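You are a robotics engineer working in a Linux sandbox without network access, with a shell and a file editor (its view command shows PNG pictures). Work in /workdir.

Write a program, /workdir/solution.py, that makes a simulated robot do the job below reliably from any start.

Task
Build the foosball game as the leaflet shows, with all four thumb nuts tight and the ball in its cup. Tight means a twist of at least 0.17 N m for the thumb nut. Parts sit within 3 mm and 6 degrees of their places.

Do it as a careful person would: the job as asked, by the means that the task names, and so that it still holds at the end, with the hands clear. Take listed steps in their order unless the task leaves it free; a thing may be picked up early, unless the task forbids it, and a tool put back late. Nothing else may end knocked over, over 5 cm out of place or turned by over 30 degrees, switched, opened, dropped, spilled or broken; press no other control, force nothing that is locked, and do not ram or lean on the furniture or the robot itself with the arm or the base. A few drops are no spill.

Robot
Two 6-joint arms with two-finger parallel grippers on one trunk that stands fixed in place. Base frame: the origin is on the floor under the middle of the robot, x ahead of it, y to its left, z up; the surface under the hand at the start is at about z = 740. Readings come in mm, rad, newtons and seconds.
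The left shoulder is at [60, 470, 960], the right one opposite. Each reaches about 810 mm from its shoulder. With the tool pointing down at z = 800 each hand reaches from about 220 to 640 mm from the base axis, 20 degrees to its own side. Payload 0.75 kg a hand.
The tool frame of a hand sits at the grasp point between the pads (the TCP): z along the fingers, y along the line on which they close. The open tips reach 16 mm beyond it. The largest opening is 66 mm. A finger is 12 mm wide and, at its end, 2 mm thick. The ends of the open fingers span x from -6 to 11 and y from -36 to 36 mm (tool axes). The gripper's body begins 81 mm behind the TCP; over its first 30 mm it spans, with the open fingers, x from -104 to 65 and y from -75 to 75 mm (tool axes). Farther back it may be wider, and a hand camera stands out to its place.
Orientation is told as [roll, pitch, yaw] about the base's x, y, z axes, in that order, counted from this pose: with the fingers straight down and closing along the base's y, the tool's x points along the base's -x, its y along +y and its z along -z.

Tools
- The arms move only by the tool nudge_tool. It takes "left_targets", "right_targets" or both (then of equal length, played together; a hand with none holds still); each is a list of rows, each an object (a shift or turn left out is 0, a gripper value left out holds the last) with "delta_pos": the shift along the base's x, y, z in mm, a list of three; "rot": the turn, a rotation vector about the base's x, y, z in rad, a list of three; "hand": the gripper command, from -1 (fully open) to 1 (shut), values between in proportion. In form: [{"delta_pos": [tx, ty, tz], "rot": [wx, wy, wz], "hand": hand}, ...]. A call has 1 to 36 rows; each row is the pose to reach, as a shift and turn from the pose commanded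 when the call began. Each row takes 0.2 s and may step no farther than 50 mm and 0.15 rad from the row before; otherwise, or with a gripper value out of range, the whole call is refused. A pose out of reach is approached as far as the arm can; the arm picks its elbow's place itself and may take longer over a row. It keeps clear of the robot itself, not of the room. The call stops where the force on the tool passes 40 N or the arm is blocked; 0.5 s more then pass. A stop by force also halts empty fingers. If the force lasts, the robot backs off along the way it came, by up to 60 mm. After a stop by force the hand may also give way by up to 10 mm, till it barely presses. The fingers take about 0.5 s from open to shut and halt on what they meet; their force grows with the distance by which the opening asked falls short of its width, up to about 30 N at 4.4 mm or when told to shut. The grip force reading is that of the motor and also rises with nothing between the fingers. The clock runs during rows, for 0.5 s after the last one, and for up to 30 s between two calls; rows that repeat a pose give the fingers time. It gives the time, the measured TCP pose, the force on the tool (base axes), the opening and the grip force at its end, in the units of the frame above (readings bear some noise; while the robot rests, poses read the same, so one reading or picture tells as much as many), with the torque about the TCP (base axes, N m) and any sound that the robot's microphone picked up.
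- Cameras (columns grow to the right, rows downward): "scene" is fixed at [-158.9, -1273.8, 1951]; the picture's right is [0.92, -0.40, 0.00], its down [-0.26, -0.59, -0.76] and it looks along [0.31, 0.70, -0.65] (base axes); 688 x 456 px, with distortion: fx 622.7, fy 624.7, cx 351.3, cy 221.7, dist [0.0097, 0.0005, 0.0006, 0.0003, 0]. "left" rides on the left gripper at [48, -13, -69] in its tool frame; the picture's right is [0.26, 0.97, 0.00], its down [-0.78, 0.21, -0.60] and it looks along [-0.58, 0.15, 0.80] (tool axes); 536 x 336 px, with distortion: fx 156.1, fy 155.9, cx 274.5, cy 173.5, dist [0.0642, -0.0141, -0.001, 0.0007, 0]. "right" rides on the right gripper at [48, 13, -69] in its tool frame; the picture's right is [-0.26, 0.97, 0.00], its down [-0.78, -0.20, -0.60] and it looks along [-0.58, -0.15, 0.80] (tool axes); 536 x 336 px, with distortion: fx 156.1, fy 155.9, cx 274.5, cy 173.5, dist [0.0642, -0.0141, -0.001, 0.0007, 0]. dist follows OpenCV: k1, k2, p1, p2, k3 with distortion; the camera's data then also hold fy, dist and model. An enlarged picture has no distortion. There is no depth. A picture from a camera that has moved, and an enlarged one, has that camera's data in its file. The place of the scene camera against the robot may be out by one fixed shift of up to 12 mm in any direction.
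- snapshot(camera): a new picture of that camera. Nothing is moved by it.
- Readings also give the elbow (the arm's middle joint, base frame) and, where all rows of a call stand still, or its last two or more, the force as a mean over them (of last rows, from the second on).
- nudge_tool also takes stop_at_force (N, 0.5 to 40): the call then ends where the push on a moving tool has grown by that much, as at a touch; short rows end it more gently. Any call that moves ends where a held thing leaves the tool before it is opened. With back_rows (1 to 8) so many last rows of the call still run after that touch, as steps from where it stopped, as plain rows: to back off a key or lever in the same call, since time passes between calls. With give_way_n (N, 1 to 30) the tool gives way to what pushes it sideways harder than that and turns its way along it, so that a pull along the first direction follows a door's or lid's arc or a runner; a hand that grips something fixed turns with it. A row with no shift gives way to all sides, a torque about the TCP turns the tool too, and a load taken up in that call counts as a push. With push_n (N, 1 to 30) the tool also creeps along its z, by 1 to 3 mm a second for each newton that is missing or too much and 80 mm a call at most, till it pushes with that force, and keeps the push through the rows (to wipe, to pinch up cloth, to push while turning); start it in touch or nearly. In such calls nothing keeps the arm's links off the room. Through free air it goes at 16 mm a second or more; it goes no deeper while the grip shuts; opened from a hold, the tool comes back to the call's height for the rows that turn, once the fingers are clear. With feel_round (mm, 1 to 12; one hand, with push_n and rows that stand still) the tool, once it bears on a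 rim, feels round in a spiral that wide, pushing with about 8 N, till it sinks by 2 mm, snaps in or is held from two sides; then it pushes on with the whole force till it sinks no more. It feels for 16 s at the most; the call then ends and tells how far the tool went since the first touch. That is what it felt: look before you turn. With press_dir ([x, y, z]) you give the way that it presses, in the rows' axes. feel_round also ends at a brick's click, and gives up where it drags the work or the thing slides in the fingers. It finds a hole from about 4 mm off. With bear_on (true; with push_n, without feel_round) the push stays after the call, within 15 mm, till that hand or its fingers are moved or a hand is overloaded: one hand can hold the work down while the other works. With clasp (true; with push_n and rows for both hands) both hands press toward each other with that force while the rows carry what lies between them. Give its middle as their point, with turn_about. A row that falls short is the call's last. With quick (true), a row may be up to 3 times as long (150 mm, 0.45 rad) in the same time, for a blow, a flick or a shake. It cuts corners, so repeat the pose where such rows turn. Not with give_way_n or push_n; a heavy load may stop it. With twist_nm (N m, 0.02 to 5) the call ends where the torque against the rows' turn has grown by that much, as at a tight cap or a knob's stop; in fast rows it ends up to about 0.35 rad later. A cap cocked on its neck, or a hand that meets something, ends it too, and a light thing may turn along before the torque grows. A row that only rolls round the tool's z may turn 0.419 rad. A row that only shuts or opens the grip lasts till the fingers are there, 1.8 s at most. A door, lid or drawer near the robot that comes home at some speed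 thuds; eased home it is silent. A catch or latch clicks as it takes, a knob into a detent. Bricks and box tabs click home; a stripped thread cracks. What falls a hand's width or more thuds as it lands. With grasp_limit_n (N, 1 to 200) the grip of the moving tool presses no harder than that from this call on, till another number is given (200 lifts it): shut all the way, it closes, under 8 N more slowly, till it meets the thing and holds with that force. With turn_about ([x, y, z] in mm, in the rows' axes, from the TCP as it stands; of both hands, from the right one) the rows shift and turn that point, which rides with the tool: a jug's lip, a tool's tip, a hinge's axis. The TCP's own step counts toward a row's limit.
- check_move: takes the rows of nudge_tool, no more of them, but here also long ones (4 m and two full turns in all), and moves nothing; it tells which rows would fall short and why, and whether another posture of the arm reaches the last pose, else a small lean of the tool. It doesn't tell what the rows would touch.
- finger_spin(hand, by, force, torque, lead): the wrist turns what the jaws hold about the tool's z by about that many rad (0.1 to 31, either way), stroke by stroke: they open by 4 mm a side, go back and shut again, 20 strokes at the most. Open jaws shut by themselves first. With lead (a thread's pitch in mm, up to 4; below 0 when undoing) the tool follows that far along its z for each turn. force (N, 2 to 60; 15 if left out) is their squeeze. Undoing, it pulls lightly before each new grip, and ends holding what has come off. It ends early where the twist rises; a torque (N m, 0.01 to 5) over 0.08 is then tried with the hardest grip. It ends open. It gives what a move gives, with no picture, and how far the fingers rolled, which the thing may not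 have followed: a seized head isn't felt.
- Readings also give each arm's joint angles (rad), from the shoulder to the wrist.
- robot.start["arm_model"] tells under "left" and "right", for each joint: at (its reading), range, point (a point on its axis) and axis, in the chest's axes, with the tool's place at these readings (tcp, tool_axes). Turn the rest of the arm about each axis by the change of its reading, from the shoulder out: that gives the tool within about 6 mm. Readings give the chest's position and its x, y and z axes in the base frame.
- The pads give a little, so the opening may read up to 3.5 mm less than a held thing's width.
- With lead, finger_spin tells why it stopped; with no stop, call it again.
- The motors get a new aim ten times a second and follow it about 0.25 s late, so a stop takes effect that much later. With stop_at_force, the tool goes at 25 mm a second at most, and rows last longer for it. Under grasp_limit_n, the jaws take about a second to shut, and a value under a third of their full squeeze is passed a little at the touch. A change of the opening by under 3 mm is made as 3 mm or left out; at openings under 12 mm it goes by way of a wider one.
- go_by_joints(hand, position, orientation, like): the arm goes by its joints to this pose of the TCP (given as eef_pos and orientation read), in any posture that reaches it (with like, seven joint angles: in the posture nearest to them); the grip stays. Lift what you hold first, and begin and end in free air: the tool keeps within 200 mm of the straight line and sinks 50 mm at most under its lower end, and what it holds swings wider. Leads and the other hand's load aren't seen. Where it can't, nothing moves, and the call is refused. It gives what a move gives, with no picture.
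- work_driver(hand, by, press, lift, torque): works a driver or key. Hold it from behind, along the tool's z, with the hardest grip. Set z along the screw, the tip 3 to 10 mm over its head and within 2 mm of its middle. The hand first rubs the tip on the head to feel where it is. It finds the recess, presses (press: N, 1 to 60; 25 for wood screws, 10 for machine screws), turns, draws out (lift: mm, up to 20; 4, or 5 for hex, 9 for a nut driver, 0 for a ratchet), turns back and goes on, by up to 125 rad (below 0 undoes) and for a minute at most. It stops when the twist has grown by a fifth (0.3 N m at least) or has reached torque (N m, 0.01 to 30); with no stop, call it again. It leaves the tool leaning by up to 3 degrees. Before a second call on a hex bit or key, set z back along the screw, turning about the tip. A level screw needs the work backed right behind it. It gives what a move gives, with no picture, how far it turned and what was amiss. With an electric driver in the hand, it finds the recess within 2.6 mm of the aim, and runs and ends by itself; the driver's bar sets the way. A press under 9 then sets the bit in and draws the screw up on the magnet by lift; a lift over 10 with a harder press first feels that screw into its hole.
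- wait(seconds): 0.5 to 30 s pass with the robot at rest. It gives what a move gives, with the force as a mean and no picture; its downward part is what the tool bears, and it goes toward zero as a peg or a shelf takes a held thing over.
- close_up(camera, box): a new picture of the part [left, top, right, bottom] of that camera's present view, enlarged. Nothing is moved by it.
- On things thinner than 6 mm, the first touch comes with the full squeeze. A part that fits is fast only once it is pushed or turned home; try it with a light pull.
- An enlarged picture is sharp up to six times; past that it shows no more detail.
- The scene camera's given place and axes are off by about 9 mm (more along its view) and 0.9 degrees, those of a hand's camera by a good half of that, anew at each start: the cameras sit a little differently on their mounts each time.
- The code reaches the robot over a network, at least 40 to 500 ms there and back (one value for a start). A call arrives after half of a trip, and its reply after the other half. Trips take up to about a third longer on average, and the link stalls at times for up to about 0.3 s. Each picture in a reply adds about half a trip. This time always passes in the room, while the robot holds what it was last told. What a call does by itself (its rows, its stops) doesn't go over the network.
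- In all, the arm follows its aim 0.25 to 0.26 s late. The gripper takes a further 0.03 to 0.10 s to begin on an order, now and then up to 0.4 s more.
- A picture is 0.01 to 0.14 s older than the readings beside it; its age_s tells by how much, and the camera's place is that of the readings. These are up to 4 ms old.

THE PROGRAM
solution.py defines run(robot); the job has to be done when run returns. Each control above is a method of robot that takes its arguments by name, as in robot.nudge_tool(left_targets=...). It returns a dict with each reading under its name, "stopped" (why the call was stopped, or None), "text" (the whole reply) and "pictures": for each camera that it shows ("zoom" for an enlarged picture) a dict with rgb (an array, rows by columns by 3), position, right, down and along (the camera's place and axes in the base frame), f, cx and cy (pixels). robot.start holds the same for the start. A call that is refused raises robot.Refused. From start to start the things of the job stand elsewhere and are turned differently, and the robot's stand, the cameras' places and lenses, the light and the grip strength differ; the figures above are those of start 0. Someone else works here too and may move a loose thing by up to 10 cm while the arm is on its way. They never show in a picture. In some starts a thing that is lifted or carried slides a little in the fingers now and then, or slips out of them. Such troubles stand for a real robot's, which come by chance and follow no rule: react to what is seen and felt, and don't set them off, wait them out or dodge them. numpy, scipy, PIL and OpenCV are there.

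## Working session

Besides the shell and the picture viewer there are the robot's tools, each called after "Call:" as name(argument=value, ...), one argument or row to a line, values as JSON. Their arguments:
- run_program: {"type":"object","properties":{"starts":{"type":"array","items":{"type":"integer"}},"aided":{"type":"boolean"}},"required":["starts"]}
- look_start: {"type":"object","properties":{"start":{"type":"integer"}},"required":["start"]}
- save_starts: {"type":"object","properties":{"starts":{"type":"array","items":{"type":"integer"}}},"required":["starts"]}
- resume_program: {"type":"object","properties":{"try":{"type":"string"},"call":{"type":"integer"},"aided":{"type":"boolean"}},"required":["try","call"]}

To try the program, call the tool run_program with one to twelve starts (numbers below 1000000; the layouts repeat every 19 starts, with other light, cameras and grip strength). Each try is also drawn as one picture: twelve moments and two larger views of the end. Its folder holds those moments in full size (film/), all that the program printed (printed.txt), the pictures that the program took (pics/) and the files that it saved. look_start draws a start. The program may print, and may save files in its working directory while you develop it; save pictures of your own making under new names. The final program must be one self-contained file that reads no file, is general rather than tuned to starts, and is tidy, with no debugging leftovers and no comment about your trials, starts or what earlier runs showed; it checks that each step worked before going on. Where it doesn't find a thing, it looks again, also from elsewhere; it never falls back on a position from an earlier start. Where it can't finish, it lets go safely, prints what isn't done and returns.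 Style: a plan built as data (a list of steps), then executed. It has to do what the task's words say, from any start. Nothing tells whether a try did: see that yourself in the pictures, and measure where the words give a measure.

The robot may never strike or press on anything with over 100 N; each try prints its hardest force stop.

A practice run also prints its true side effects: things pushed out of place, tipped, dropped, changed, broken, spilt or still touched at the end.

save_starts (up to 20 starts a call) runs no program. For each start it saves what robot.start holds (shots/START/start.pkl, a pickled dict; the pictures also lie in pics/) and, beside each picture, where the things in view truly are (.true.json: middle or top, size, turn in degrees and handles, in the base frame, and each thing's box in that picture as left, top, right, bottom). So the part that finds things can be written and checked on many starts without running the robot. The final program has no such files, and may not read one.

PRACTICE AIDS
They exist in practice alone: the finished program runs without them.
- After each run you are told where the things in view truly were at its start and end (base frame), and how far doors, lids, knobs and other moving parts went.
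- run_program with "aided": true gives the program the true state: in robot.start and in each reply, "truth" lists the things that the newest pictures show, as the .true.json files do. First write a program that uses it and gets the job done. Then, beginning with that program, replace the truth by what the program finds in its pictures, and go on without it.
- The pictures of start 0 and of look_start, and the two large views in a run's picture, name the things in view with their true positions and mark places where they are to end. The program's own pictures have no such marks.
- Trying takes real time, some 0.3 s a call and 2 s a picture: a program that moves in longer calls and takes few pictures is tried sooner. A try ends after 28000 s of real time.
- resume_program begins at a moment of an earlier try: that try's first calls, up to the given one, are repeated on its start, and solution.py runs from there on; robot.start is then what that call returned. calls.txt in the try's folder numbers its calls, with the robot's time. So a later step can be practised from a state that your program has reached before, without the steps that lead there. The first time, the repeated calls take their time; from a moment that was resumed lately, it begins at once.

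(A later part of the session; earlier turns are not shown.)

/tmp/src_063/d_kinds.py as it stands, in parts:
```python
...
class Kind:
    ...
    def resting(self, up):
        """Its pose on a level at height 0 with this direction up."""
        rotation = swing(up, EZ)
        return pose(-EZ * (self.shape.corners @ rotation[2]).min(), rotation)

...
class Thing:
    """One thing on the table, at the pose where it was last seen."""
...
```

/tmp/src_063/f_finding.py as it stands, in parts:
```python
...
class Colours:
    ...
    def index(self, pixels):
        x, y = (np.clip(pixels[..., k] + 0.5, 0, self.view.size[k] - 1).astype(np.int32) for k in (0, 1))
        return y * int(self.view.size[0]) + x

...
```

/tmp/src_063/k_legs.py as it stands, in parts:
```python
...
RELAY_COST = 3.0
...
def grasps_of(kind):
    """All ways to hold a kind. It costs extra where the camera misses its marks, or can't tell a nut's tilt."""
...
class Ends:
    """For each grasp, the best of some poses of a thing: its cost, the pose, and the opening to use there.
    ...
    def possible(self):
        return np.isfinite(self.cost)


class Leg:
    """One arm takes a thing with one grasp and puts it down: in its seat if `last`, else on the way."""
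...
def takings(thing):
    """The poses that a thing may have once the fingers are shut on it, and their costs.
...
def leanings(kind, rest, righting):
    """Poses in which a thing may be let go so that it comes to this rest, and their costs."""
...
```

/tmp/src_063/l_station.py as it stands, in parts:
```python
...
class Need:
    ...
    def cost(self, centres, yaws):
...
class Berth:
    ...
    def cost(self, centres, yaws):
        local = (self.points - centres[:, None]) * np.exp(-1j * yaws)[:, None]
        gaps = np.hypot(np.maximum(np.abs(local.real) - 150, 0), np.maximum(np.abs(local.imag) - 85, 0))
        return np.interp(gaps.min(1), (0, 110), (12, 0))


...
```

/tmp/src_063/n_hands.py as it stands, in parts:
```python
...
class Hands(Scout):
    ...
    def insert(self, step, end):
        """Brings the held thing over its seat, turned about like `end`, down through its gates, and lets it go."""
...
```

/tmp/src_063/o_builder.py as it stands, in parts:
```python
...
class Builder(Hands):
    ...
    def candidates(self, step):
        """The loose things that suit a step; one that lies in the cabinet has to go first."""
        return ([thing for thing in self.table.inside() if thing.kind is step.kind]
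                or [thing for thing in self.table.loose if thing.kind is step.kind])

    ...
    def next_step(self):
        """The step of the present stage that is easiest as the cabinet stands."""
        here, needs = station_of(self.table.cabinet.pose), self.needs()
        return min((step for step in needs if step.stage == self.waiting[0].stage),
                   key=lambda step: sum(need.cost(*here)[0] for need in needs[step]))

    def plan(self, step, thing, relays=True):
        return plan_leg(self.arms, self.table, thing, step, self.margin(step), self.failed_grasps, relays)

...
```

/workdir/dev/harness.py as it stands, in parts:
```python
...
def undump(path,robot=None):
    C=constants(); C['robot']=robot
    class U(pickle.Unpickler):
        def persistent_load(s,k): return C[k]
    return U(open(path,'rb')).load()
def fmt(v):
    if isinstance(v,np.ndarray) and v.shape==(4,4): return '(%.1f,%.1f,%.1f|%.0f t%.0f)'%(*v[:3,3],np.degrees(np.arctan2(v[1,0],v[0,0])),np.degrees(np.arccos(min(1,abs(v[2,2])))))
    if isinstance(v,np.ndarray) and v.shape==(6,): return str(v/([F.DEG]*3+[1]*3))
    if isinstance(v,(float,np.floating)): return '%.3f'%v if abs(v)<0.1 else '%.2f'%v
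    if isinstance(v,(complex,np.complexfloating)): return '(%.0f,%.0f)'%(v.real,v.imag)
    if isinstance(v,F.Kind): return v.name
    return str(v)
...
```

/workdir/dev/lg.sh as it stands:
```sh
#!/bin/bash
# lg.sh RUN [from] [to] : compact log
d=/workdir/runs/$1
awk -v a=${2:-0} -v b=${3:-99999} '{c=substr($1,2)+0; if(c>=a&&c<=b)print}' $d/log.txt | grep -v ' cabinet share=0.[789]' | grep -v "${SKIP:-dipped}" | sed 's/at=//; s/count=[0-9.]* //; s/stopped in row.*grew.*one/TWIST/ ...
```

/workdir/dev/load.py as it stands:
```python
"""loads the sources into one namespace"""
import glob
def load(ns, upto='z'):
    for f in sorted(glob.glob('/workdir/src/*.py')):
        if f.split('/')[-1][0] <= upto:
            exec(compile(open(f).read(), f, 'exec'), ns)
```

```bash
cd /workdir; cat src/l_station.py | sed -n 1,96p; sed -n 134,220p src/l_station.py
```

```text
# ---------------------------------------------------------------- where the cabinet should stand
#
# The arms don't reach every seat where the cabinet first stands, so a hand draws it by a stud or pin.
# A station is the cabinet's centre, as a complex number, and its yaw.

TOW_STEP, TOW_REACH, TOW_RADIUS = 15.0, 655.0, 150.0
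NUT_GRIP = 20.0


def flat(points):
    return points[..., 0] + 1j * points[..., 1]


def station_of(place):
    return np.array([flat(place[:3, 3])]), np.array([yaw_of(place)])


def towed(centres, yaws, pins, shifts):
    """The stations after pins are drawn by small shifts: the cabinet trails behind them on its feet."""
    levers = pins * np.exp(1j * yaws)
    turned = yaws + (levers.conjugate() * shifts).imag / (TOW_RADIUS ** 2 + np.abs(levers) ** 2)
    return centres + levers + shifts - pins * np.exp(1j * turned), turned


@functools.lru_cache(maxsize=None)
def ways_into(step):
    """The grasps, tool poses in the cabinet's frame and costs with which a step's thing can be seated."""
    frame = flat_pose(500, 0, TABLE)
    there = [(s.kind.shape, frame @ s.seat) for s in PLAN if s.stage <= step.stage and s is not step]
    grasps = grasps_of(step.kind)
    relief = Relief([(CABINET, frame)] + there)
    grasp, tools, costs = Ends(None, grasps, *seatings(step.kind, frame @ step.release, step.kind.rolls), relief, steepest=STEEP).all
    good = np.isfinite(costs)
    return grasp[good], inverse(frame) @ tools[good], (costs + grasps.costs[grasp])[good]


class Need:
    """What one piece of work costs at each station.

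    It is done at a point; its options are (arm, wrists, costs), all in the cabinet's frame.
    `margin` is the reach to spare that it wants.
    """

    def __init__(self, point, options, margin=4.0):
        self.point, self.options, self.margin = flat(point), [], margin
        for arm, wrists, costs in options:
            order = np.argsort(costs)
            kept = order[np.unique(np.rint(wrists[order, :2] / 22), axis=0, return_index=True)[1]]
            kept = kept[costs[kept] < costs.min(initial=np.inf) + 7]
            self.options.append((arm.link, wrists[kept], costs[kept]))

    @classmethod
    def to_seat(cls, step, arms, table, relay_cost, margin):
        grasp, tools, costs = ways_into(step)
        kind, options = step.kind, []
        relay = np.full(len(grasps_of(kind).tools), relay_cost + (7 if kind.shape.slender else 2))
        scenes = [(*takings(thing), table.relief(thing)) for thing in table.loose if thing.kind is kind]
        for arm in arms:
            picks = np.min([relay] + [Ends(arm, grasps_of(kind), *scene).cost for scene in scenes], axis=0)
            options.append((arm, arm.link.wrist(tools) + EZ * 27, costs + picks[grasp]))
        return cls(step.seat[:3, 3], options, margin)

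    @classmethod
    def to_take(cls, thing, arms, table):
        """For a thing that is in the cabinet."""
        _, tools, costs = Ends(None, grasps_of(thing.kind), *takings(thing), table.relief(thing)).all
        local, good = inverse(table.cabinet.pose), np.isfinite(costs)
        return cls(apply(local, thing.middle), [(arm, arm.link.wrist(local @ tools[good]) + EZ * 27, 0.5 * costs[good]) for arm in arms])

    @classmethod
    def to_tighten(cls, step, arms):
        point = step.seat[:3, 3]
        return cls(point, [(arm, point[None] + EZ * (NUT_GRIP + arm.link.hand), np.zeros(1)) for arm in arms])

    def cost(self, centres, yaws):
        best = np.full(len(centres), np.inf)
        for link, wrists, costs in self.options:
            across = np.abs(centres[:, None] + np.exp(1j * yaws)[:, None] * flat(wrists) - flat(link.shoulder))
            spare = link.longest - np.hypot(across, TABLE + wrists[:, 2] - link.shoulder[2])
            prices = np.interp(spare, (-400, -3, 0.3 * self.margin, self.margin, self.margin + 15), (100, 25, 7, 1.2, 0))
            best = np.minimum(best, (costs + prices).min(1, initial=100))
        return best + np.interp((centres + np.exp(1j * yaws) * self.point).real - STAND_FRONT, (0, 58, 68), (40, 14, 0))


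class Berth:
    """What it costs that the cabinet leaves a hand too little room round a loose thing."""

    def __init__(self, thing):
        self.points = flat(thing.corners())

    def cost(self, centres, yaws):
        local = (self.points - centres[:, None]) * np.exp(-1j * yaws)[:, None]
        gaps = np.hypot(np.maximum(np.abs(local.real) - 150, 0), np.maximum(np.abs(local.imag) - 85, 0))
        return np.interp(gaps.min(1), (0, 110), (12, 0))
def plan_tow(table, arms, firm, later, made, held, former):
    """The best series of pulls, each as (pin, heading, number of steps); it is empty if the cabinet best stays.

    The firm needs have to be met; for the later ones it could be moved again. The more pulls have been `made`,
    the more another has to gain. `held` is a pin in the hand. The rest of the `former` series stays in the race.
    """
    def burden(centres, yaws):
        return (sum(2 * need.cost(centres, yaws) for need in firm + [hazards])
                + sum(np.interp(need.cost(centres, yaws), (0, 7, 25, 100), (0, 7, 8, 16)) for need in later))

    hazards, tops = Hazards(table), apply(table.cabinet.pose, PINS)
    moves = grid(np.nonzero(table.relief().under(tops, 4) < tops[:, 2] + 1)[0], np.arange(0, 360, 30)).astype(int)
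    centres, yaws = station_of(table.cabinet.pose)
    spent, series, seen = np.array([0.4 + 0.15 * made if made else 3.0]), np.zeros((1, 0, 3), int), {}
    best = burden(centres, yaws)[0] - 0.3, []
    for depth in range(10 if len(moves) else 0):
        pins, headings = np.tile(moves, (len(centres), 1)).T
        centres, yaws, spent, series = (np.repeat(v, len(moves), 0) for v in (centres, yaws, spent, series))
        spent, shifts = spent + (1.0 if depth else 1.0 * (pins != held)), TOW_STEP * np.exp(1j * headings * DEG)
        begin, reached = centres + flat(PINS[pins]) * np.exp(1j * yaws), []
        for count in range(1, 7):
            centres, yaws = towed(centres, yaws, flat(PINS[pins]), shifts)
            farthest = np.min([np.maximum(np.abs(begin - flat(arm.link.shoulder)),
                                         np.abs(begin + count * shifts - flat(arm.link.shoulder))) for arm in arms], axis=0)
            spent = spent + 0.1 + hazards.cost(centres, yaws) + np.where(farthest > TOW_REACH, 1e3, 0)
            reached.append((centres, yaws, spent, np.hstack([series, np.c_[pins, headings, 0 * pins + count][:, None]])))
        centres, yaws, spent, series = map(np.concatenate, zip(*reached))
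        cells = np.rint(np.c_[centres.real / 9, centres.imag / 9, yaws / (4 * DEG)]) @ (1, 1e3, 1e6)
        order = np.argsort(spent)
        order = order[spent[order] < min(best[0], 1e3)]
        loyal = np.nonzero((series == former[:depth + 1]).all((1, 2)))[0].tolist() if depth < len(former) else []
        kept = np.array(loyal + [k for k in order[np.unique(cells[order], return_index=True)[1]] if spent[k] < seen.get(cells[k], 1e3)], int)
        if not len(kept):
            break
        seen.update(zip(cells[kept], spent[kept]))
        totals = spent[kept] + burden(centres[kept], yaws[kept])
        if totals.min() < best[0]:
            best = totals.min(), series[kept[totals.argmin()]].tolist()
        totals[:len(loyal)] = 0
        kept = kept[np.argsort(totals)[:120]]
        centres, yaws, spent, series = centres[kept], yaws[kept], spent[kept], series[kept]
    record("series", None, total=best[0], series=best[1])
    return best[1]
```

```bash
cd /workdir; cat src/k_legs.py
```

```text
# ---------------------------------------------------------------- choosing grasps

STEEP, STEEPEST, STEEPEST_RIGHTING = 37 * DEG, 46 * DEG, 60 * DEG
RELAY_COST = 3.0
TUMBLES = np.array([pose(rotation=turn(axis * DEG)) for axis in grid((-10, 0, 10), range(-24, 25, 8), [0])])


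class Grasps:
    """Tool poses in a thing's frame, with the width between the fingers and a cost for each."""

    def __init__(self, tools, widths, costs):
        self.tools, self.widths, self.costs = np.array(tools), np.array(widths, float), np.array(costs, float)


@functools.lru_cache(maxsize=None)
def grasps_of(kind):
    """All ways to hold a kind. It costs extra where the camera misses its marks, or can't tell a nut's tilt."""
    rows = []
    for (point, line, width, cost), side, angle in itertools.product(kind.grips, SIDES, range(0, 360, 9)):
        upright = -unit(EZ - line * line[2]) if abs(line[2]) < 0.999 else EY
        fingers = turn(line * angle * DEG) @ upright
        rotation = np.column_stack([np.cross(side * line, fingers), side * line, fingers])
        if (kind.rests @ fingers).min() > -math.cos(STEEPEST_RIGHTING):
            continue
        for beyond, extra in ((8.0, 0.0), (4.5, 0.3)):
            tool = pose(point - rotation @ (PAD - EZ * beyond), rotation)
            points = apply(tool, np.vstack([opened(width + 3), BODY_POINTS]))
            if kind.shape.clearance(points, 2).min() > 0.5:
                x, _, z = (apply(inverse(tool), np.reshape(kind.marks, (-1, 3))) - CAMERA).T
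                unseen = len(x) and not ((x < 0.08 * z) & (x > -0.45 * z)).any()
                head_on = np.interp(unit(apply(tool, CAMERA) - point)[2], np.cos([26 * DEG, 12 * DEG]), (0, 3)) * (kind is NUT)
                rows.append((tool, width, cost + extra + 1.5 * unseen + head_on))
    return Grasps(*zip(*rows))


class Ends:
    """For each grasp, the best of some poses of a thing: its cost, the pose, and the opening to use there.

    `margin` is the reach to spare that is wanted, as the thing may come to sit askew in the fingers.
    """

    def __init__(self, arm, grasps, poses, costs, relief, wanted=True, steepest=STEEPEST, margin=1.0):
        upright = -np.einsum("pk,gk->pg", poses[:, 2, :3], grasps.tools[:, :3, 2])
        place, grasp = np.nonzero((upright > math.cos(steepest)) & wanted)
        tools = poses[place] @ grasps.tools[grasp]
        cost = np.broadcast_to(costs, len(poses))[place] + 0.8 * (np.arccos(upright[place, grasp].clip(0, 1)) / (25 * DEG)) ** 2
        if arm:
            room = np.minimum(arm.room(tools), arm.room(pose(EZ * 30) @ tools) + 3)
            cost = cost + np.interp(room, (0, margin, margin + 14), (1 + 0.3 * margin, 1, 0))
            cost[(room < 0) | cramped(tools)] = np.inf
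        keep = np.isfinite(cost)
        place, grasp, tools, cost = place[keep], grasp[keep], tools[keep], cost[keep]
        openings = np.minimum(grasps.widths[grasp] + [[11.0], [5.0]], OPEN)
        near = np.array([snags(relief, tools, openings[0]), snags(relief, tools, openings[1]) + 0.7])
        cost, opening = cost + near.min(0), np.choose(near.argmin(0), openings)
        self.all = grasp, tools, cost
        order = np.argsort(-cost)
        self.cost, self.opening = np.full(len(grasps.tools), np.inf), np.zeros(len(grasps.tools))
        self.pose = np.zeros_like(grasps.tools)
        self.cost[grasp[order]], self.opening[grasp[order]], self.pose[grasp[order]] = cost[order], opening[order], poses[place[order]]

    @property
    def possible(self):
        return np.isfinite(self.cost)


class Leg:
    """One arm takes a thing with one grasp and puts it down: in its seat if `last`, else on the way."""

    def __init__(self, arm, thing, pick, drop, last, extra=0.0):
        grasps = grasps_of(thing.kind)
        costs = grasps.costs + pick.cost + drop.cost
        k = costs.argmin()
        self.arm, self.thing, self.last, self.cost = arm, thing, last, costs[k] + extra
        self.grasp, self.width, self.openings = grasps.tools[k], grasps.widths[k], (pick.opening[k], drop.opening[k])
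        self.start, self.taking, self.end = thing.pose, inverse(thing.pose) @ pick.pose[k], drop.pose[k]

    @property
    def tool(self):
        """Where the hand has to be to take the thing as it lies now."""
        return self.thing.pose @ self.taking @ self.grasp


def takings(thing):
    """The poses that a thing may have once the fingers are shut on it, and their costs.

    Fingers that come a little askew to its flat sides turn it square to them.
    """
    kind = thing.kind
    middle, cants = pose(kind.grips[0][0] * EZ), (0, -9, 9, -16, 16) if len(kind.rolls) == 1 and len(kind.twins) < 3 else (0,)
    poses = np.array([thing.pose @ middle @ pose(rotation=turn(EX * cant * DEG)) @ inverse(middle) for cant in cants])
    return (poses[:, None] @ kind.twins).reshape(-1, 4, 4), np.repeat(0.25 * np.abs(cants), len(kind.twins))


def seatings(kind, place, rolls):
    """The poses in which a thing may go into its seat, and their costs."""
    poses = (place @ kind.twins[:, None] @ rolls).reshape(-1, 4, 4)
    return poses, 6 * (1 - poses[:, 2, 2])


@functools.lru_cache(maxsize=None)
def footprint(kind, rest):
    """Points under a resting thing: where it needs support, and where it needs room."""
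    corners = apply(kind.resting(kind.rests[rest]), kind.shape.corners)[:, :2]
    low, high = corners.min(0), corners.max(0)
    middle, half = (low + high) / 2, (high - low) / 2
    return [np.pad(grid(*(np.linspace(m - h, m + h, int(h / 3) + 2) for m, h in zip(middle, size))), ((0, 0), (0, 1)))
            for size in (0.75 * half, half + 4)]


def stretch(arm, places):
    """How far places on the table are beyond an arm's easy reach."""
    return np.maximum(np.linalg.norm(places - arm.link.shoulder[:2], axis=1) - 530, 0)


def spots(kind, rest, relief, cabinet, preference, count):
    """Level places with room for a thing, the most preferred first, as poses of the support and costs."""
    places = grid(np.arange(200, 720, 7.0), np.arange(-560, 561, 7.0))
    chance = np.random.default_rng(0)
    places = places[np.argsort(preference(places) + chance.uniform(0, 45, len(places)))[:6000]]
    frames = levelled(cabinet) @ np.vstack([spins(24), spins(4), spins(4), spins(4)])[chance.integers(36, size=len(places))]
    frames[:, :2, 3] = places
    support, room = (carried(frames, points) for points in footprint(kind, rest))
    level, around = relief.under(support), relief.under(room, 2)
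    frames[:, 2, 3] = level.max(1)
    good = (np.ptp(level, axis=1) < 1.5) & (around.max(1) < level.max(1) + 1.5) & (around.min(1) > TABLE - 5)
    good &= np.isin(np.rint((level.max(1) - TABLE) / 10), (0, 1, 3, 9))
    narrow = np.ptp(around, axis=1) > 3
    perches = [(cabinet @ step.seat @ pose(EZ * RAIL_HEIGHT), 4.0) for step in PLAN if step.kind is RAIL and kind in BARS.values()]
    perches = [perch for perch in perches if abs(relief.gap(apply(perch[0], footprint(kind, 0)[0]))) < 1.5 and not rest]
    return perches + list(zip(frames[good], 2.5 * narrow[good]))[:count]


def leanings(kind, rest, righting):
    """Poses in which a thing may be let go so that it comes to this rest, and their costs."""
    poses, costs = [kind.resting(kind.rests[rest])], [0.0]
    axes = (EX,) if kind.shape.slender else (EX, EY)
    for side, axis, angle, rise in itertools.product(SIDES, axes, kind.leans * righting, (0, 4.5, 9)):
        poses.append(shifted(kind.resting(turn(side * axis * angle * DEG) @ kind.rests[rest]), EZ * rise))
        costs.append(1.5 + 0.3 * (angle - min(kind.leans)) + 0.04 * rise ** 2)
    return (kind.twins[:, None] @ np.array(poses)).reshape(-1, 4, 4), np.tile(costs, len(kind.twins))


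def plan_leg(arms, table, thing, step, margin, avoid=(), relays=True):
    """The cheapest next leg that brings a thing to a step's seat, or nearer to it; or None.

    Grasps like those in `avoid` have failed before.
    """
    kind, grasps, relief, cabinet = thing.kind, grasps_of(thing.kind), table.relief(thing), table.cabinet.pose
    righting = bool(thing.pose[2, 2] < 0.8)
    steepest = STEEPEST_RIGHTING if righting else STEEPEST
    picks = {arm: Ends(arm, grasps, *takings(thing), relief, steepest=steepest) for arm in arms}
    for pick, failed in itertools.product(picks.values(), avoid):
        pick.cost += 2.0 * (np.abs(pick.pose @ grasps.tools - failed)[:, :3] < (0.3, 0.3, 0.3, 8)).all((1, 2))
    drops = {arm: Ends(arm, grasps, *seatings(kind, cabinet @ step.release, kind.rolls), relief, margin=margin) for arm in arms}
    legs = [Leg(arm, thing, picks[arm], drops[arm], True) for arm in arms]
    pairs = itertools.product((a for a in arms if picks[a].possible.any()), (a for a in arms if drops[a].possible.any()))
    for (first, second), rest in itertools.product(pairs, range(len(kind.rests))):
        if not relays or min(leg.cost for leg in legs) < RELAY_COST + 1.5:
            break
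        lifted_out = rest > 0 and rest == kind.settled(thing.pose)[0] and min(leg.cost for leg in legs) > 25
        if rest and kind.rests[rest][2] < thing.pose[2, 2] + 0.5 and not lifted_out:
            continue

        def preference(places):
            return stretch(first, places) + stretch(second, places) + 0.1 * np.linalg.norm(places - thing.middle[:2], axis=1)

        poses, costs = leanings(kind, rest, righting and not lifted_out)
        places = [(spot, narrow) for spot, narrow in spots(kind, rest, relief, cabinet, preference, 700)
                  if not righting or relief.under(spot[:3, 3], 50 * lifted_out) < TABLE + 12 + 10 * lifted_out]
        for count, (spot, narrow) in enumerate(places[:15 if lifted_out else 100 if righting else None]):
            if count > 20 and min(leg.cost for leg in legs) < RELAY_COST + 0.03 * count:
                break
            drop = Ends(first, grasps, spot @ poses, costs, relief, picks[first].possible, steepest, 8.0)
            if drop.cost.min() < GRAZE + 3 * righting:
                there = Thing(kind, spot @ kind.resting(kind.rests[rest]))
                again = Ends(second, grasps, *takings(there), relief, drops[second].possible)
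                onward = min(Leg(second, there, again, drops[second], True).cost, 10 + 3 * rest if righting else np.inf)
                legs.append(Leg(first, thing, picks[first], drop, False, RELAY_COST + narrow + onward))
    best = min(legs, key=lambda leg: leg.cost)
    return best if np.isfinite(best.cost) else None
```

```bash
cd /workdir; ls -la --time-style=full-iso runs/063_start90/log.txt runs/063_start90/calls.txt runs/063_start90/film.png runs/063_start90/ck1062.pkl runs/063_start90/ck61.pkl runs/063_start9[12]/ck6[0-9].pkl runs/063_start89/log.txt runs/063_start88/log.txt| awk '{print $7,$9}'; cat > /tmp/t90.py <<'E'
import sys,time,resource; sys.path.insert(0,'/workdir/dev')
import harness as H, numpy as np
F=H.F; F.record=lambda *a,**k:None
b=H.undump('runs/063_start90/ck1062.pkl'); r=H.undump('runs/063_start90/rec/i/299.pkl')
step=b.next_step(); th=b.candidates(step)[0]; print(step.title,H.fmt(th.pose)); th.pose=r['bodies'][0][1]; b.tries[step]=1
t=time.time(); leg=b.plan(step,th); print(time.time()-t, leg and leg.cost, resource.getrusage(0).ru_maxrss/1e3)
E
timeout 500 python3 /tmp/t90.py
```

```text
20:35:38.455409489 runs/063_start88/log.txt
20:30:45.039398765 runs/063_start89/log.txt
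00:00:00.000000000 runs/063_start90/calls.txt
20:14:27.335610691 runs/063_start90/ck1062.pkl
19:35:04.855276684 runs/063_start90/ck61.pkl
00:00:00.000000000 runs/063_start90/film.png
20:14:54.047300839 runs/063_start90/log.txt
19:35:14.075277021 runs/063_start91/ck61.pkl
19:34:45.373466357 runs/063_start92/ck62.pkl
```

```bash
cd /workdir; cat >> /tmp/t90.py <<'E'
E
sed -i 's/^import harness as H, numpy as np/import harness as H, numpy as np, faulthandler; faulthandler.enable(); faulthandler.dump_traceback_later(60,exit=True)/' /tmp/t90.py; ( ulimit -v 3500000; timeout 100 python3 -u /tmp/t90.py; echo rc $? ) 2>&1 | tail -20 | cut -c1-200
```

```text
nut at the red end, plain side (318.1,-424.6,750.4|76 t87)
Timeout (0:01:00)!
Thread 0x00007faee12ff780 (most recent call first):
  File "/workdir/src/j_table.py", line 47 in under
  File "/workdir/src/j_table.py", line 52 in gap
  File "/workdir/src/j_table.py", line 154 in <genexpr>
  File "/workdir/src/j_table.py", line 154 in snags
  File "/workdir/src/k_legs.py", line 56 in __init__
  File "__init__", line ??? in __init__
  <invalid frame>
rc 1
```

```bash
cd /workdir; sed -n 28,128p src/d_kinds.py | cut -c1-170; grep -h "^c[0-9]* t[0-9]* CHECKPOINT" runs/063_start{123,94,105,142}/log.txt | awk '{split($5,a,"="); d=a[2]-p; if(d>40)printf "%s %s d=%d; ",$1,$4,d; p=a[2]}'
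```

```text
    key: the colour that gives it away. rests: the directions in it that may point up.
    twins: in how many turns about z it is the same. grips: point, closing line, width, cost.
    gates: the narrow places on its way down to its seat.
    marks: points of which the camera should see one while the thing is held.
    rolls: by how much it may be turned about x when it is put in its place.
    tips: further directions that may point up when it leans on something.
    leans: from which angles it falls back to its first rest.
    guises: turns about its middle, after which its outline may look much the same.
    play: how far off along x, y and z it may seem when it is in its place.
    square: it is large and stands level on the table, about square to the robot.
    sure: how well a find from afar has to match to be believed; shadows mimic what is small and black.
    """

    def __init__(self, name, shape, key, count=1, rests=(EZ,), twins=1, grips=(), gates=(), marks=(),
                 rolls=(0,), tips=(), leans=(12, 24), guises=(), play=2.3, square=False, sure=0.57):
        self.name, self.shape, self.key, self.count, self.square = name, shape, MATERIAL[key], count, square
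        self.rests, self.twins, self.play, self.sure, self.large = unit(rests), spins(twins), play, sure, shape.reach > 100
        self.grips, self.gates, self.marks, self.tips, self.leans = grips, gates, marks, tips, leans
        self.skin = np.vstack([shape.corners, shape.edges[::4, :3]])
        self.bulk = grid(*(np.linspace(a, b, int((b - a) / 20) + 2) for a, b in zip(shape.low, shape.high)))
        self.rolls = np.array([pose(rotation=turn(EX * roll * DEG)) for roll in rolls])
        self.guises = [pose(shape.middle, rotation) @ pose(-shape.middle) for rotation in guises]

    def resting(self, up):
        """Its pose on a level at height 0 with this direction up."""
        rotation = swing(up, EZ)
        return pose(-EZ * (self.shape.corners @ rotation[2]).min(), rotation)

    def settled(self, place):
        """The number of the rest to which it falls when it is let go at this pose, and its pose then."""
        nearness = (place @ self.twins)[:, 2, :3] @ self.rests.T + 0.2 * (np.arange(len(self.rests)) == 0)
        twin, rest = np.unravel_index(nearness.argmax(), nearness.shape)
        rotation = (place @ self.twins[twin])[:3, :3]
        return int(rest), pose(place[:3, 3], swing(rotation @ self.rests[rest], EZ) @ rotation)

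    def sway(self, place):
        """The doubt about the pose of a thing that rolls freely about its x."""
        return spread((10 * (len(self.rolls) > 1), 0, 0), 0, place)


class Thing:
    """One thing on the table, at the pose where it was last seen."""

    def __init__(self, kind, place):
        self.kind, self.pose = kind, place

    @property
    def body(self):
        return self.kind.shape, self.pose

    @property
    def middle(self):
        return apply(self.pose, self.kind.shape.middle)

    def corners(self, margin=0.0):
        return apply(self.pose, block(self.kind.shape.low - margin, self.kind.shape.high + margin))

    def spans(self, point, margin):
        """Whether a point is within a margin of its box."""
        shape = self.kind.shape
        return (np.abs(apply(inverse(self.pose), point) - shape.middle) < (shape.high - shape.low) / 2 + margin).all()


def rod_kind(colour, role):
    men = (0,) if role == "keeper" else (-34, 34)
    places = (-40, -30, -20, 22) if role == "keeper" else (-14, -5, 5, 14)
    grips = [(EX * x, turn(EX * roll * DEG) @ EY, 7, 0.015 * abs(x + 20)) for x in places for roll in range(0, 180, 15)]
    return Kind(f"{colour} {role} rod", rod_shape(colour, men), colour, rests=(EZ, EY, -EY), grips=grips,
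                gates=[Gate(11.3, [(s * 79, 0, 0, 1, 3.0) for s in SIDES] + [(0, 0, 1, 0, 1.5)])],
                rolls=(-30, -15, 0) + ((8,) if role == "keeper" else (15, 30)), play=(5, 4, 4))


def bar_kind(colour):
    grips = [((x, 0, 7), EY, 16, 0.02 * abs(x)) for x in range(-24, 25, 12)] + [((x, 0, 8.6), EY, 16, 0.6) for x in (-18, 0, 18)]
    grips += [((0, 0, 12), EZ, 24.5, 1.0)] + [((s * 47, 0, 5.4), EZ, 10.8, 1.2) for s in SIDES]
    return Kind(f"{colour} score bar", bar_shape(colour), colour, rests=(EZ, EY), twins=2, grips=grips, leans=(31, 34),
                gates=[Gate(9.0, [(s * 43, 0, 1, 1, 1.5) for s in SIDES])])


GOAL = Kind("goal", goal_shape(), "white", 2, (EZ, EY, EX), tips=[unit((s, 0, 0.9)) for s in SIDES], sure=0.7,
            grips=[((x, 0, 44), EY, 54, 0.02 * abs(x)) for x in (-8, 0, 5, 9)]
            + [((0, y, 46), EX, 32, 0.5 + 0.02 * abs(y)) for y in (-12, 0, 12)],
            gates=[Gate(57.0, [(-11, -27, 0, 1, 0.8), (-16, 27, 0, 1, 0.8)], (1.6, 5.5)),
                   Gate(8.6, [(s * 16, s * 27, 1, 0, 0.9) for s in SIDES] + [(16, 0, 0, 1, 0.7)], (1.6, 7.0))])
RODS = {(colour, role): rod_kind(colour, role) for colour in ("red", "blue") for role in ("keeper", "forward")}
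RAIL = Kind("rail", rail_shape(), "rail", 2, (EZ, EY), 2, leans=(40, 46), guises=[turn(EX * s * 22 * DEG) for s in SIDES],
            grips=[((x, 0, 7), EY, 18, 0.6 * abs(x / 26) ** 3) for x in range(-39, 40, 13)]
            + [((x, 0, 6), EZ, 12, 0.6 * abs(x / 26) ** 3) for x in (-26, 0, 26)],
            marks=[(s * STUD[0], 0, RAIL_HEIGHT) for s in SIDES],
            gates=[Gate(21.0, [(s * STUD[0], 0, 1, 1, 1.2) for s in SIDES], (1.6, 4.5))])
NUT = Kind("thumb nut", nut_shape(), "black", 4, (EZ, (0.74, 0, 0.67), EX, -EZ), 24, sure=0.68,
           grips=[(EZ * 10.4, EY, 24, 0.0), (EZ * 7.5, EY, 24, 2.5), (EZ * 8, EZ, 16, 3.0)],
           guises=[spin[:3, :3] @ turn(EX * tilt * DEG) for tilt, count in ((28, 6), (58, 8), (152, 4), (180, 1)) for spin in spins(count)],
           gates=[Gate(3.0, [(0, 0, 1, 1, 0.85)] + [(5 * s, 5 * t, 0, 0, 2) for s in SIDES for t in SIDES], (2.0,))])
BARS = {colour: bar_kind(colour) for colour in ("red", "blue")}
BALL = Kind("ball", Shape([sphere("yellow", (0, 0, 0), BALL_RADIUS)]), "yellow", twins=24, play=5.0,
            grips=[((0, 0, 0), EY, 18, 0.0), ((0, 0, 2.3), EY, 18, 2.0)], gates=[Gate(0.0, [(0, 0, 1, 1, 2.2)], ())])
FRAME = Kind("cabinet", CABINET, "pitch")
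LEAFLET = Kind("leaflet", leaflet_shape(), "white", square=True)
TRAY = Kind("tray", tray_shape(), "board", square=True)
c61 done=0 d=42; c299 done=1 d=62; c821 done=8 d=84; c1612 done=12 d=636; c264 done=1 d=48; c1191 done=12 d=377; c1185 done=12 d=470; c295 done=1 d=60; c1447 done=12 d=367; 
```

```bash
cd /workdir; cat > /tmp/t90.py <<'E'
import sys,time,resource; sys.path.insert(0,'/workdir/dev')
import harness as H, numpy as np
F=H.F; F.record=lambda *a,**k:None
b=H.undump('runs/063_start90/ck1062.pkl'); r=H.undump('runs/063_start90/rec/i/299.pkl')
step=b.next_step(); th=b.candidates(step)[0]; th.pose=r['bodies'][0][1]; b.tries[step]=1
for k in F.PARTS: print(k.name,len(F.grasps_of(k).tools),len(F.leanings(k,0,True)[0]),end='; ')
print()
E=F.Ends.__init__; n=[0]
def init(s,arm,grasps,poses,*a,**k):
    t=time.time(); E(s,arm,grasps,poses,*a,**k); n[0]+=1
    print(n[0],arm.side,len(poses),len(s.all[0]),s.possible.sum(),'%.1f'%s.cost.min(),'%.2fs'%(time.time()-t))
    if n[0]>13: sys.exit()
F.Ends.__init__=init
t=time.time(); leg=b.plan(step,th); print(time.time()-t, leg and leg.cost, resource.getrusage(0).ru_maxrss/1e3)
E
timeout 300 python3 -u /tmp/t90.py; for s in 94 105 142 123; do SKIP='aim\|dipped\|reviewed' W=130 dev/lg.sh 063_start$s | awk '/CHECKPOINT done=11/{f=1} /CHECKPOINT done=12/{f=0} f' | grep " leg \|refound"; done
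```

```text
rail 460 26; red score bar 550 26; blue score bar 550 26; red keeper rod 2625 13; red forward rod 2334 13; blue keeper rod 2625 13; blue forward rod 2334 13; goal 644 25; thumb nut 316 600; ball 104 600; 
1 left 24 0 0 inf 0.01s
2 right 24 905 172 0.0 0.05s
3 left 24 1650 88 0.0 0.10s
4 right 24 196 48 1.7 0.02s
5 right 600 9823 53 1.7 0.91s
6 left 24 160 0 inf 0.02s
7 right 600 10500 52 1.7 0.77s
8 left 24 156 0 inf 0.02s
9 right 600 10769 52 1.9 0.78s
10 left 24 170 0 inf 0.02s
11 right 600 9416 53 1.7 0.72s
12 left 24 102 0 inf 0.02s
13 right 600 10107 53 1.7 0.76s
14 left 24 138 0 inf 0.02s
c1050 t1772 #325 refound thumb nut q=0.81 (373.9,-451.8,750.3|159 t89)
c1050 t1772 leg arm=right cost=5.05 last=True start=(376.9,-469.4,756.2|102 t44) end=(450.0,53.1,858.0|-163 t45)
c1015 t1685 #305 refound thumb nut q=0.78 (631.6,-498.6,753.0|153 t89)
c1015 t1685 leg arm=right cost=5.62 last=False start=(628.6,-513.6,759.9|81 t17) end=(571.5,-531.9,761.2|94 t24)
c1040 t1752 leg arm=right cost=1.51 last=True start=(570.5,-541.4,759.3|96 t21) end=(459.1,43.7,858.8|-131 t27)
c1225 t1862 #352 refound thumb nut q=0.82 (448.2,-451.6,752.3|-16 t89)
c1225 t1862 leg arm=right cost=17.18 last=False start=(449.3,-462.0,760.8|-86 t18) end=(367.9,-124.0,759.0|92 t24)
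c1251 t1939 leg arm=right cost=17.35 last=False start=(363.9,-116.0,764.2|-97 t16) end=(363.3,-126.4,759.4|-73 t54)
c1278 t2007 leg arm=right cost=7.00 last=False start=(363.6,-114.9,762.7|-88 t6) end=(417.0,-13.1,790.2|-88 t9)
c1304 t2054 #368 refound thumb nut q=0.80 (413.0,-16.2,768.1|-92 t2)
c1304 t2054 leg arm=left cost=0.49 last=True start=(413.4,-17.2,786.8|88 t10) end=(509.5,129.2,858.7|-163 t9)
c1396 t2044 #417 refound thumb nut q=0.78 (447.8,-448.9,751.7|8 t88)
c1396 t2044 leg arm=right cost=11.95 last=True start=(450.4,-465.7,762.1|-91 t47) end=(509.4,108.7,856.6|63 t45)
c1433 t2133 leg arm=right cost=4.50 last=False start=(519.9,-199.2,758.6|92 t2) end=(423.8,-25.3,786.4|-87 t0)
c1458 t2172 #433 refound thumb nut q=0.84 (427.6,-28.3,766.2|-13 t5)
c1458 t2172 leg arm=left cost=1.49 last=True start=(426.4,-27.6,787.5|91 t13) end=(514.5,118.9,862.2|138 t9)
```

```bash
cd /workdir; python3 - <<'E'
exec(open('dev/ed.py').read())
s=open('src/k_legs.py').read()
i=s.index('        for count, (spot, narrow) in enumerate(places[:15'); j=s.index('    best = min(legs, key=lambda leg: leg.cost)')
s=s[:i]+'''        handlings, weighed = [], 0
        for count, (spot, narrow) in enumerate(places[:15 if lifted_out else 100 if righting else None]):
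            least = min(leg.cost for leg in legs)
            if count > 20 and least < RELAY_COST + 0.03 * count or righting and weighed > MOST_WEIGHED:
                break
            there = Thing(kind, spot @ kind.resting(kind.rests[rest]))
            again = Ends(second, grasps, *takings(there), relief, drops[second].possible)
            onward = min(Leg(second, there, again, drops[second], True).cost, 10 + 3 * rest if righting else np.inf)
            extra = RELAY_COST + narrow + onward
            if extra + (min(handlings) if len(handlings) > 7 else 0) >= least:
                continue
            drop = Ends(first, grasps, spot @ poses, costs, relief, picks[first].possible, steepest, 8.0)
            weighed += len(drop.all[0])
            if drop.cost.min() < GRAZE + 3 * righting:
                legs.append(Leg(first, thing, picks[first], drop, False, extra))
                handlings.append(legs[-1].cost - extra)
'''+s[j:]
s=s.replace('RELAY_COST = 3.0\n','RELAY_COST, MOST_WEIGHED = 3.0, 150000\n')
open('src/k_legs.py','w').write(s)
E
cat > dev/t_plan.py <<'E'
"""time plan_leg for every loose thing of a kind at checkpoints: t_plan.py run:ck[:rec] ..."""
import sys,time; sys.path.insert(0,'/workdir/dev')
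import harness as H, numpy as np
F=H.F; F.record=lambda *a,**k:None
for a in sys.argv[1:]:
    run,ck,*rec=a.split(':')
    b=H.undump('runs/%s/ck%s.pkl'%(run,ck)); step=b.next_step(); th=b.candidates(step)[0]; b.tries[step]=1
    if rec: th.pose=H.undump('runs/%s/rec/i/%s.pkl'%(run,rec[0]))['bodies'][0][1]
    t=time.time(); leg=b.plan(step,th); print(a,step.title,'%.0fs'%(time.time()-t), leg and ('%.2f'%leg.cost,leg.last,leg.arm.side,H.fmt(leg.end@leg.grasp)))
E
ls runs/063_start{94,105,123,142} | grep ck1 | tr '\n' ' '; timeout 500 python3 -u dev/t_plan.py 063_start90:1062:299
```

```text
ck1185.pkl ck1226.pkl ck1296.pkl ck1335.pkl ck182.pkl ck1022.pkl ck1190.pkl ck1361.pkl ck1612.pkl ck1657.pkl ck1727.pkl ck1767.pkl ck1032.pkl ck1168.pkl ck1447.pkl ck1488.pkl ck1665.pkl ck1704.pkl ck1043.pkl ck1191.pkl ck1234.pkl ck1370.pkl ck1408.pkl 063_start90:1062:299 nut at the red end, plain side 17s ('4.99', True, 'right', '(425.1,103.0,858.0|-102 t45)')
```

```bash
cd /workdir; grep CHECKPOINT runs/063_start93/log.txt | tail -3; SKIP='aim\|dipped\|reviewed\|kept\| cabinet \|sweep\|tile\|found\|nook' W=150 dev/lg.sh 063_start93 | awk '/CHECKPOINT done=12/{f=1} f' | head -60
```

```text
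c1422 t2225 CHECKPOINT done=11 cpu=284
c1888 t2863 CHECKPOINT done=12 cpu=339
c1930 t2920 CHECKPOINT done=13 cpu=345
c1888 t2863 CHECKPOINT done=12 cpu=339
c1888 t2863 series total=13.56 series=[]
c1894 t2874 leg arm=right cost=0.30 last=True start=(583.6,-273.6,766.8|88 t1) end=(362.4,-0.3,840.5|101 t0)
c1899 t2883 #482 red score bar s=0.81 weakest=0.71 (583.4,-272.9,747.7|87 t1)
c1902 t2888 close in miss=[ 0.35 -0.01 0.13]
c1904 t2890 shut opening=14.80 miss=[ 0.02 0.39 0.14 -0.81 0.15 -0.6 ]
c1905 t2892 lifted rise=28.38
c1907 t2892 #483 red score bar s=0.83 weakest=0.81 (582.0,-272.6,777.2|87 t3)
c1910 t2897 #484 red score bar s=0.80 weakest=0.80 (363.8,1.1,851.8|101 t2)
c1913 t2899 #486 red score bar s=0.81 weakest=0.81 (363.7,2.0,844.4|101 t1)
c1918 t2909 peck height=-2.88 offset=[0.38 0.52 0. ]
c1920 t2909 #488 red score bar s=0.79 weakest=0.78 (361.7,1.8,827.7|101 t0)
c1920 t2909 seen height=-3.53 offset=[0.12 0.38 0. ]
c1930 t2920 #492 red score bar s=0.82 weakest=0.81 (361.8,2.1,822.2|101 t0)
c1930 t2920 seated miss=[[0.2, -0.1, 0.4], [0.2, -0.0, -0.1]]
c1930 t2920 CHECKPOINT done=13 cpu=345
c1930 t2920 series total=89.04 series=[]
c1937 t2937 trouble text=no hand can bring a blue score bar to its seat
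c1943 t2951 series total=105.12 series=[]
c1950 t2967 trouble text=no hand can bring a blue score bar to its seat
c1956 t2980 series total=109.71 series=[]
c1963 t2996 trouble text=no hand can bring a blue score bar to its seat
c1990 t3048 series total=119.33 series=[]
c1997 t3077 trouble text=no hand can bring a blue score bar to its seat
c2003 t3091 series total=112.19 series=[]
c2010 t3107 trouble text=no hand can bring a blue score bar to its seat
c2016 t3122 series total=111.47 series=[]
c2023 t3137 trouble text=no hand can bring a blue score bar to its seat
c2029 t3152 series total=111.27 series=[]
c2036 t3168 trouble text=no hand can bring a blue score bar to its seat
c2063 t3221 series total=112.10 series=[]
c2070 t3250 trouble text=no hand can bring a blue score bar to its seat
c2076 t3265 series total=112.48 series=[]
c2083 t3280 trouble text=no hand can bring a blue score bar to its seat
```

```bash
cd /workdir; SKIP='aim\|dipped\|reviewed\|kept\| cabinet \|sweep\|tile\|found\|nook\|reply\| text ' W=130 dev/lg.sh 063_start91 | awk '/CHECKPOINT done=13/{f=1} f' | cut -d' ' -f1,3- | head -90
```

```text
c1951 CHECKPOINT done=13 cpu=318
c1951 series total=37.09 series=[[6, 90, 4]]
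c1958 close in miss=[1.37 0.67 0.02]
c1960 pin opening=4.80
c1961 hauled miss=[-0.71 -0.34 -0.24 -1.2 -4.8 0.13] strain=[1.48 0. 0. 0. 0. 0. ] opening=4.80
c1962 hauled miss=[-0.42 -0.04 -0.29 -2.45 -4.69 0.23] strain=[ 1.67 0.04 -0.05 0.18 0.33 -0.01] opening=4.80
c1963 hauled miss=[-0.03 0.19 -0.22 -2.41 -3.26 0.29] strain=[ 1.92 0.05 -0.06 0.35 0.46 0.02] opening=4.80
c1964 hauled miss=[-0.16 0.05 -0.08 -0.99 -2.78 0.17] strain=[2.14 0.03 0.01 0.42 0.35 0.09] opening=4.80
c1964 pull pin=6 shift=[ 0. 30. 0.] gone=[-0.99 27.22 0.17] opening=4.80 to=(355.2,83.9,740.0|89 t0)
c1965 series total=33.35 series=[[6, 90, 2]]
c1966 hauled miss=[-0.63 -0.39 -0.35 -0.7 -5.97 0.08] strain=[1.56 0. 0. 0. 0. 0. ] opening=4.80
c1967 hauled miss=[-0.37 -0.02 0.14 -1.14 -4.38 0.23] strain=[ 1.83 -0.03 0.06 0.15 0.28 0.02] opening=4.80
c1968 hauled miss=[-0.12 0.28 -0.01 -1.17 -3.26 0.18] strain=[ 2.03 -0.08 0.16 0.31 0.33 0.19] opening=4.80
c1969 hauled miss=[-0.07 0. -0.42 -1.66 -2.56 0.19] strain=[ 2.18 -0.16 0.33 0.46 0.18 0.25] opening=4.80
c1969 pull pin=6 shift=[ 0. 30. 0.] gone=[-1.66 27.44 -0.06] opening=4.80 to=(359.2,109.0,740.0|91 t0)
c1970 series total=32.28 series=[]
c1980 leg arm=right cost=19.14 last=False start=(580.5,-366.5,761.1|179 t4) end=(314.9,-170.6,774.2|91 t56)
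c1985 #578 blue score bar s=0.62 weakest=0.58 (578.6,-355.5,747.9|-1 t86)
c1988 close in miss=[ 1.64 -0.94 1.09]
c1989 close in miss=[ 0.5 -0.4 -1.08]
c1991 shut opening=23.40 miss=[-0.16 0.24 -0.19 -1.79 1.78 -1.71]
c1992 lifted rise=31.11
c1994 #579 blue score bar s=0.83 weakest=0.79 (580.7,-352.6,781.5|-1 t89)
c1997 #580 blue score bar s=0.73 weakest=0.71 (311.8,-169.9,778.3|-90 t38)
c2000 down (313.5,-167.3,754.1|-89 t38) place=(312.0,-168.0,758.5|-89 t38) opening=35.50
c2008 leg arm=left cost=1.93 last=True start=(288.5,-148.8,765.3|87 t30) end=(346.9,249.7,837.3|-179 t9)
c2014 #583 blue score bar s=0.48 weakest=0.46 (294.5,-165.9,751.7|89 t31)
c2014 leg arm=left cost=4.54 last=True start=(288.0,-153.4,765.2|82 t29) end=(345.6,249.7,837.4|-179 t18)
c2019 #584 blue score bar s=0.52 weakest=0.47 (294.8,-165.7,752.7|89 t33)
c2024 trouble text=the left arm was stopped: out of reach
c2029 series total=24.29 series=[]
c2036 leg arm=right cost=18.92 last=False start=(294.8,-160.8,774.1|90 t44) end=(322.5,-183.8,774.2|106 t56)
c2041 #589 blue score bar s=0.35 weakest=0.30 (292.4,-166.1,754.1|-91 t52)
c2041 trouble text=the blue score bar is not as it was
c2046 series total=32.30 series=[]
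c2052 leg arm=right cost=19.99 last=False start=(298.6,-216.1,771.6|90 t44) end=(449.6,-144.5,768.0|-149 t0)
c2057 #594 blue score bar s=0.35 weakest=0.32 (284.5,-165.5,761.2|90 t51)
c2057 trouble text=the blue score bar is not as it was
c2083 trouble text=the left arm was stopped: out of reach
c2098 trouble text=the left arm was stopped: out of reach
c2113 trouble text=the left arm was stopped: out of reach
c2128 trouble text=the left arm was stopped: out of reach
c2143 trouble text=the left arm was stopped: out of reach
c2158 trouble text=the left arm was stopped: out of reach
c2184 series total=32.37 series=[]
c2190 leg arm=right cost=7.89 last=False start=(295.8,-189.4,773.0|88 t30) end=(267.9,-112.9,756.6|-104 t0)
c2195 #635 blue score bar s=0.49 weakest=0.21 (294.2,-164.4,763.2|84 t32)
c2198 close in miss=[ 0.95 0.51 -0.18]
c2200 shut opening=14.80 miss=[ 0.3 0.04 -0.23 1.38 1.36 -0.36]
c2201 lifted rise=28.52
c2203 #636 blue score bar s=0.56 weakest=0.51 (288.6,-164.0,780.4|92 t32)
c2203 #637 blue score bar s=0.54 weakest=0.49 (288.0,-165.7,780.3|90 t34)
c2206 #638 blue score bar s=0.58 weakest=0.52 (262.9,-133.5,769.5|-104 t1)
c2206 #639 blue score bar s=0.58 weakest=0.53 (264.0,-132.5,768.9|-104 t5)
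c2209 down (270.9,-131.7,750.6|-104 t4) place=(263.0,-133.0,743.1|-104 t3) opening=27.00
c2216 leg arm=left cost=1.33 last=True start=(274.8,-115.8,776.5|-104 t13) end=(374.2,250.7,839.9|-179 t9)
c2222 #642 blue score bar s=0.60 weakest=0.58 (271.0,-131.6,754.4|-104 t1)
c2225 close in miss=[ 1.79 -0.49 -0.3 ]
c2226 close in miss=[ 1.71 -0.12 -0.11]
c2227 close in miss=[ 1.14 1.18 -0.09]
c2229 shut opening=14.80 miss=[-0.04 -0.22 0.25 0.2 -0.76 -0.31]
c2230 lifted rise=23.84
c2232 #643 blue score bar s=0.64 weakest=0.54 (269.3,-126.5,778.6|76 t1)
c2235 #644 blue score bar s=0.62 weakest=0.55 (356.3,251.8,851.5|1 t1)
c2235 #645 blue score bar s=0.60 weakest=0.55 (356.2,252.3,851.5|1 t4)
c2238 #647 blue score bar s=0.55 weakest=0.51 (355.2,252.2,840.0|1 t0)
c2238 #648 blue score bar s=0.61 weakest=0.55 (355.2,252.4,839.9|1 t2)
c2244 trouble text=the left arm was stopped: stopped in row 6 (left hand): the force on the tool passed its limit at 41 N (t
```

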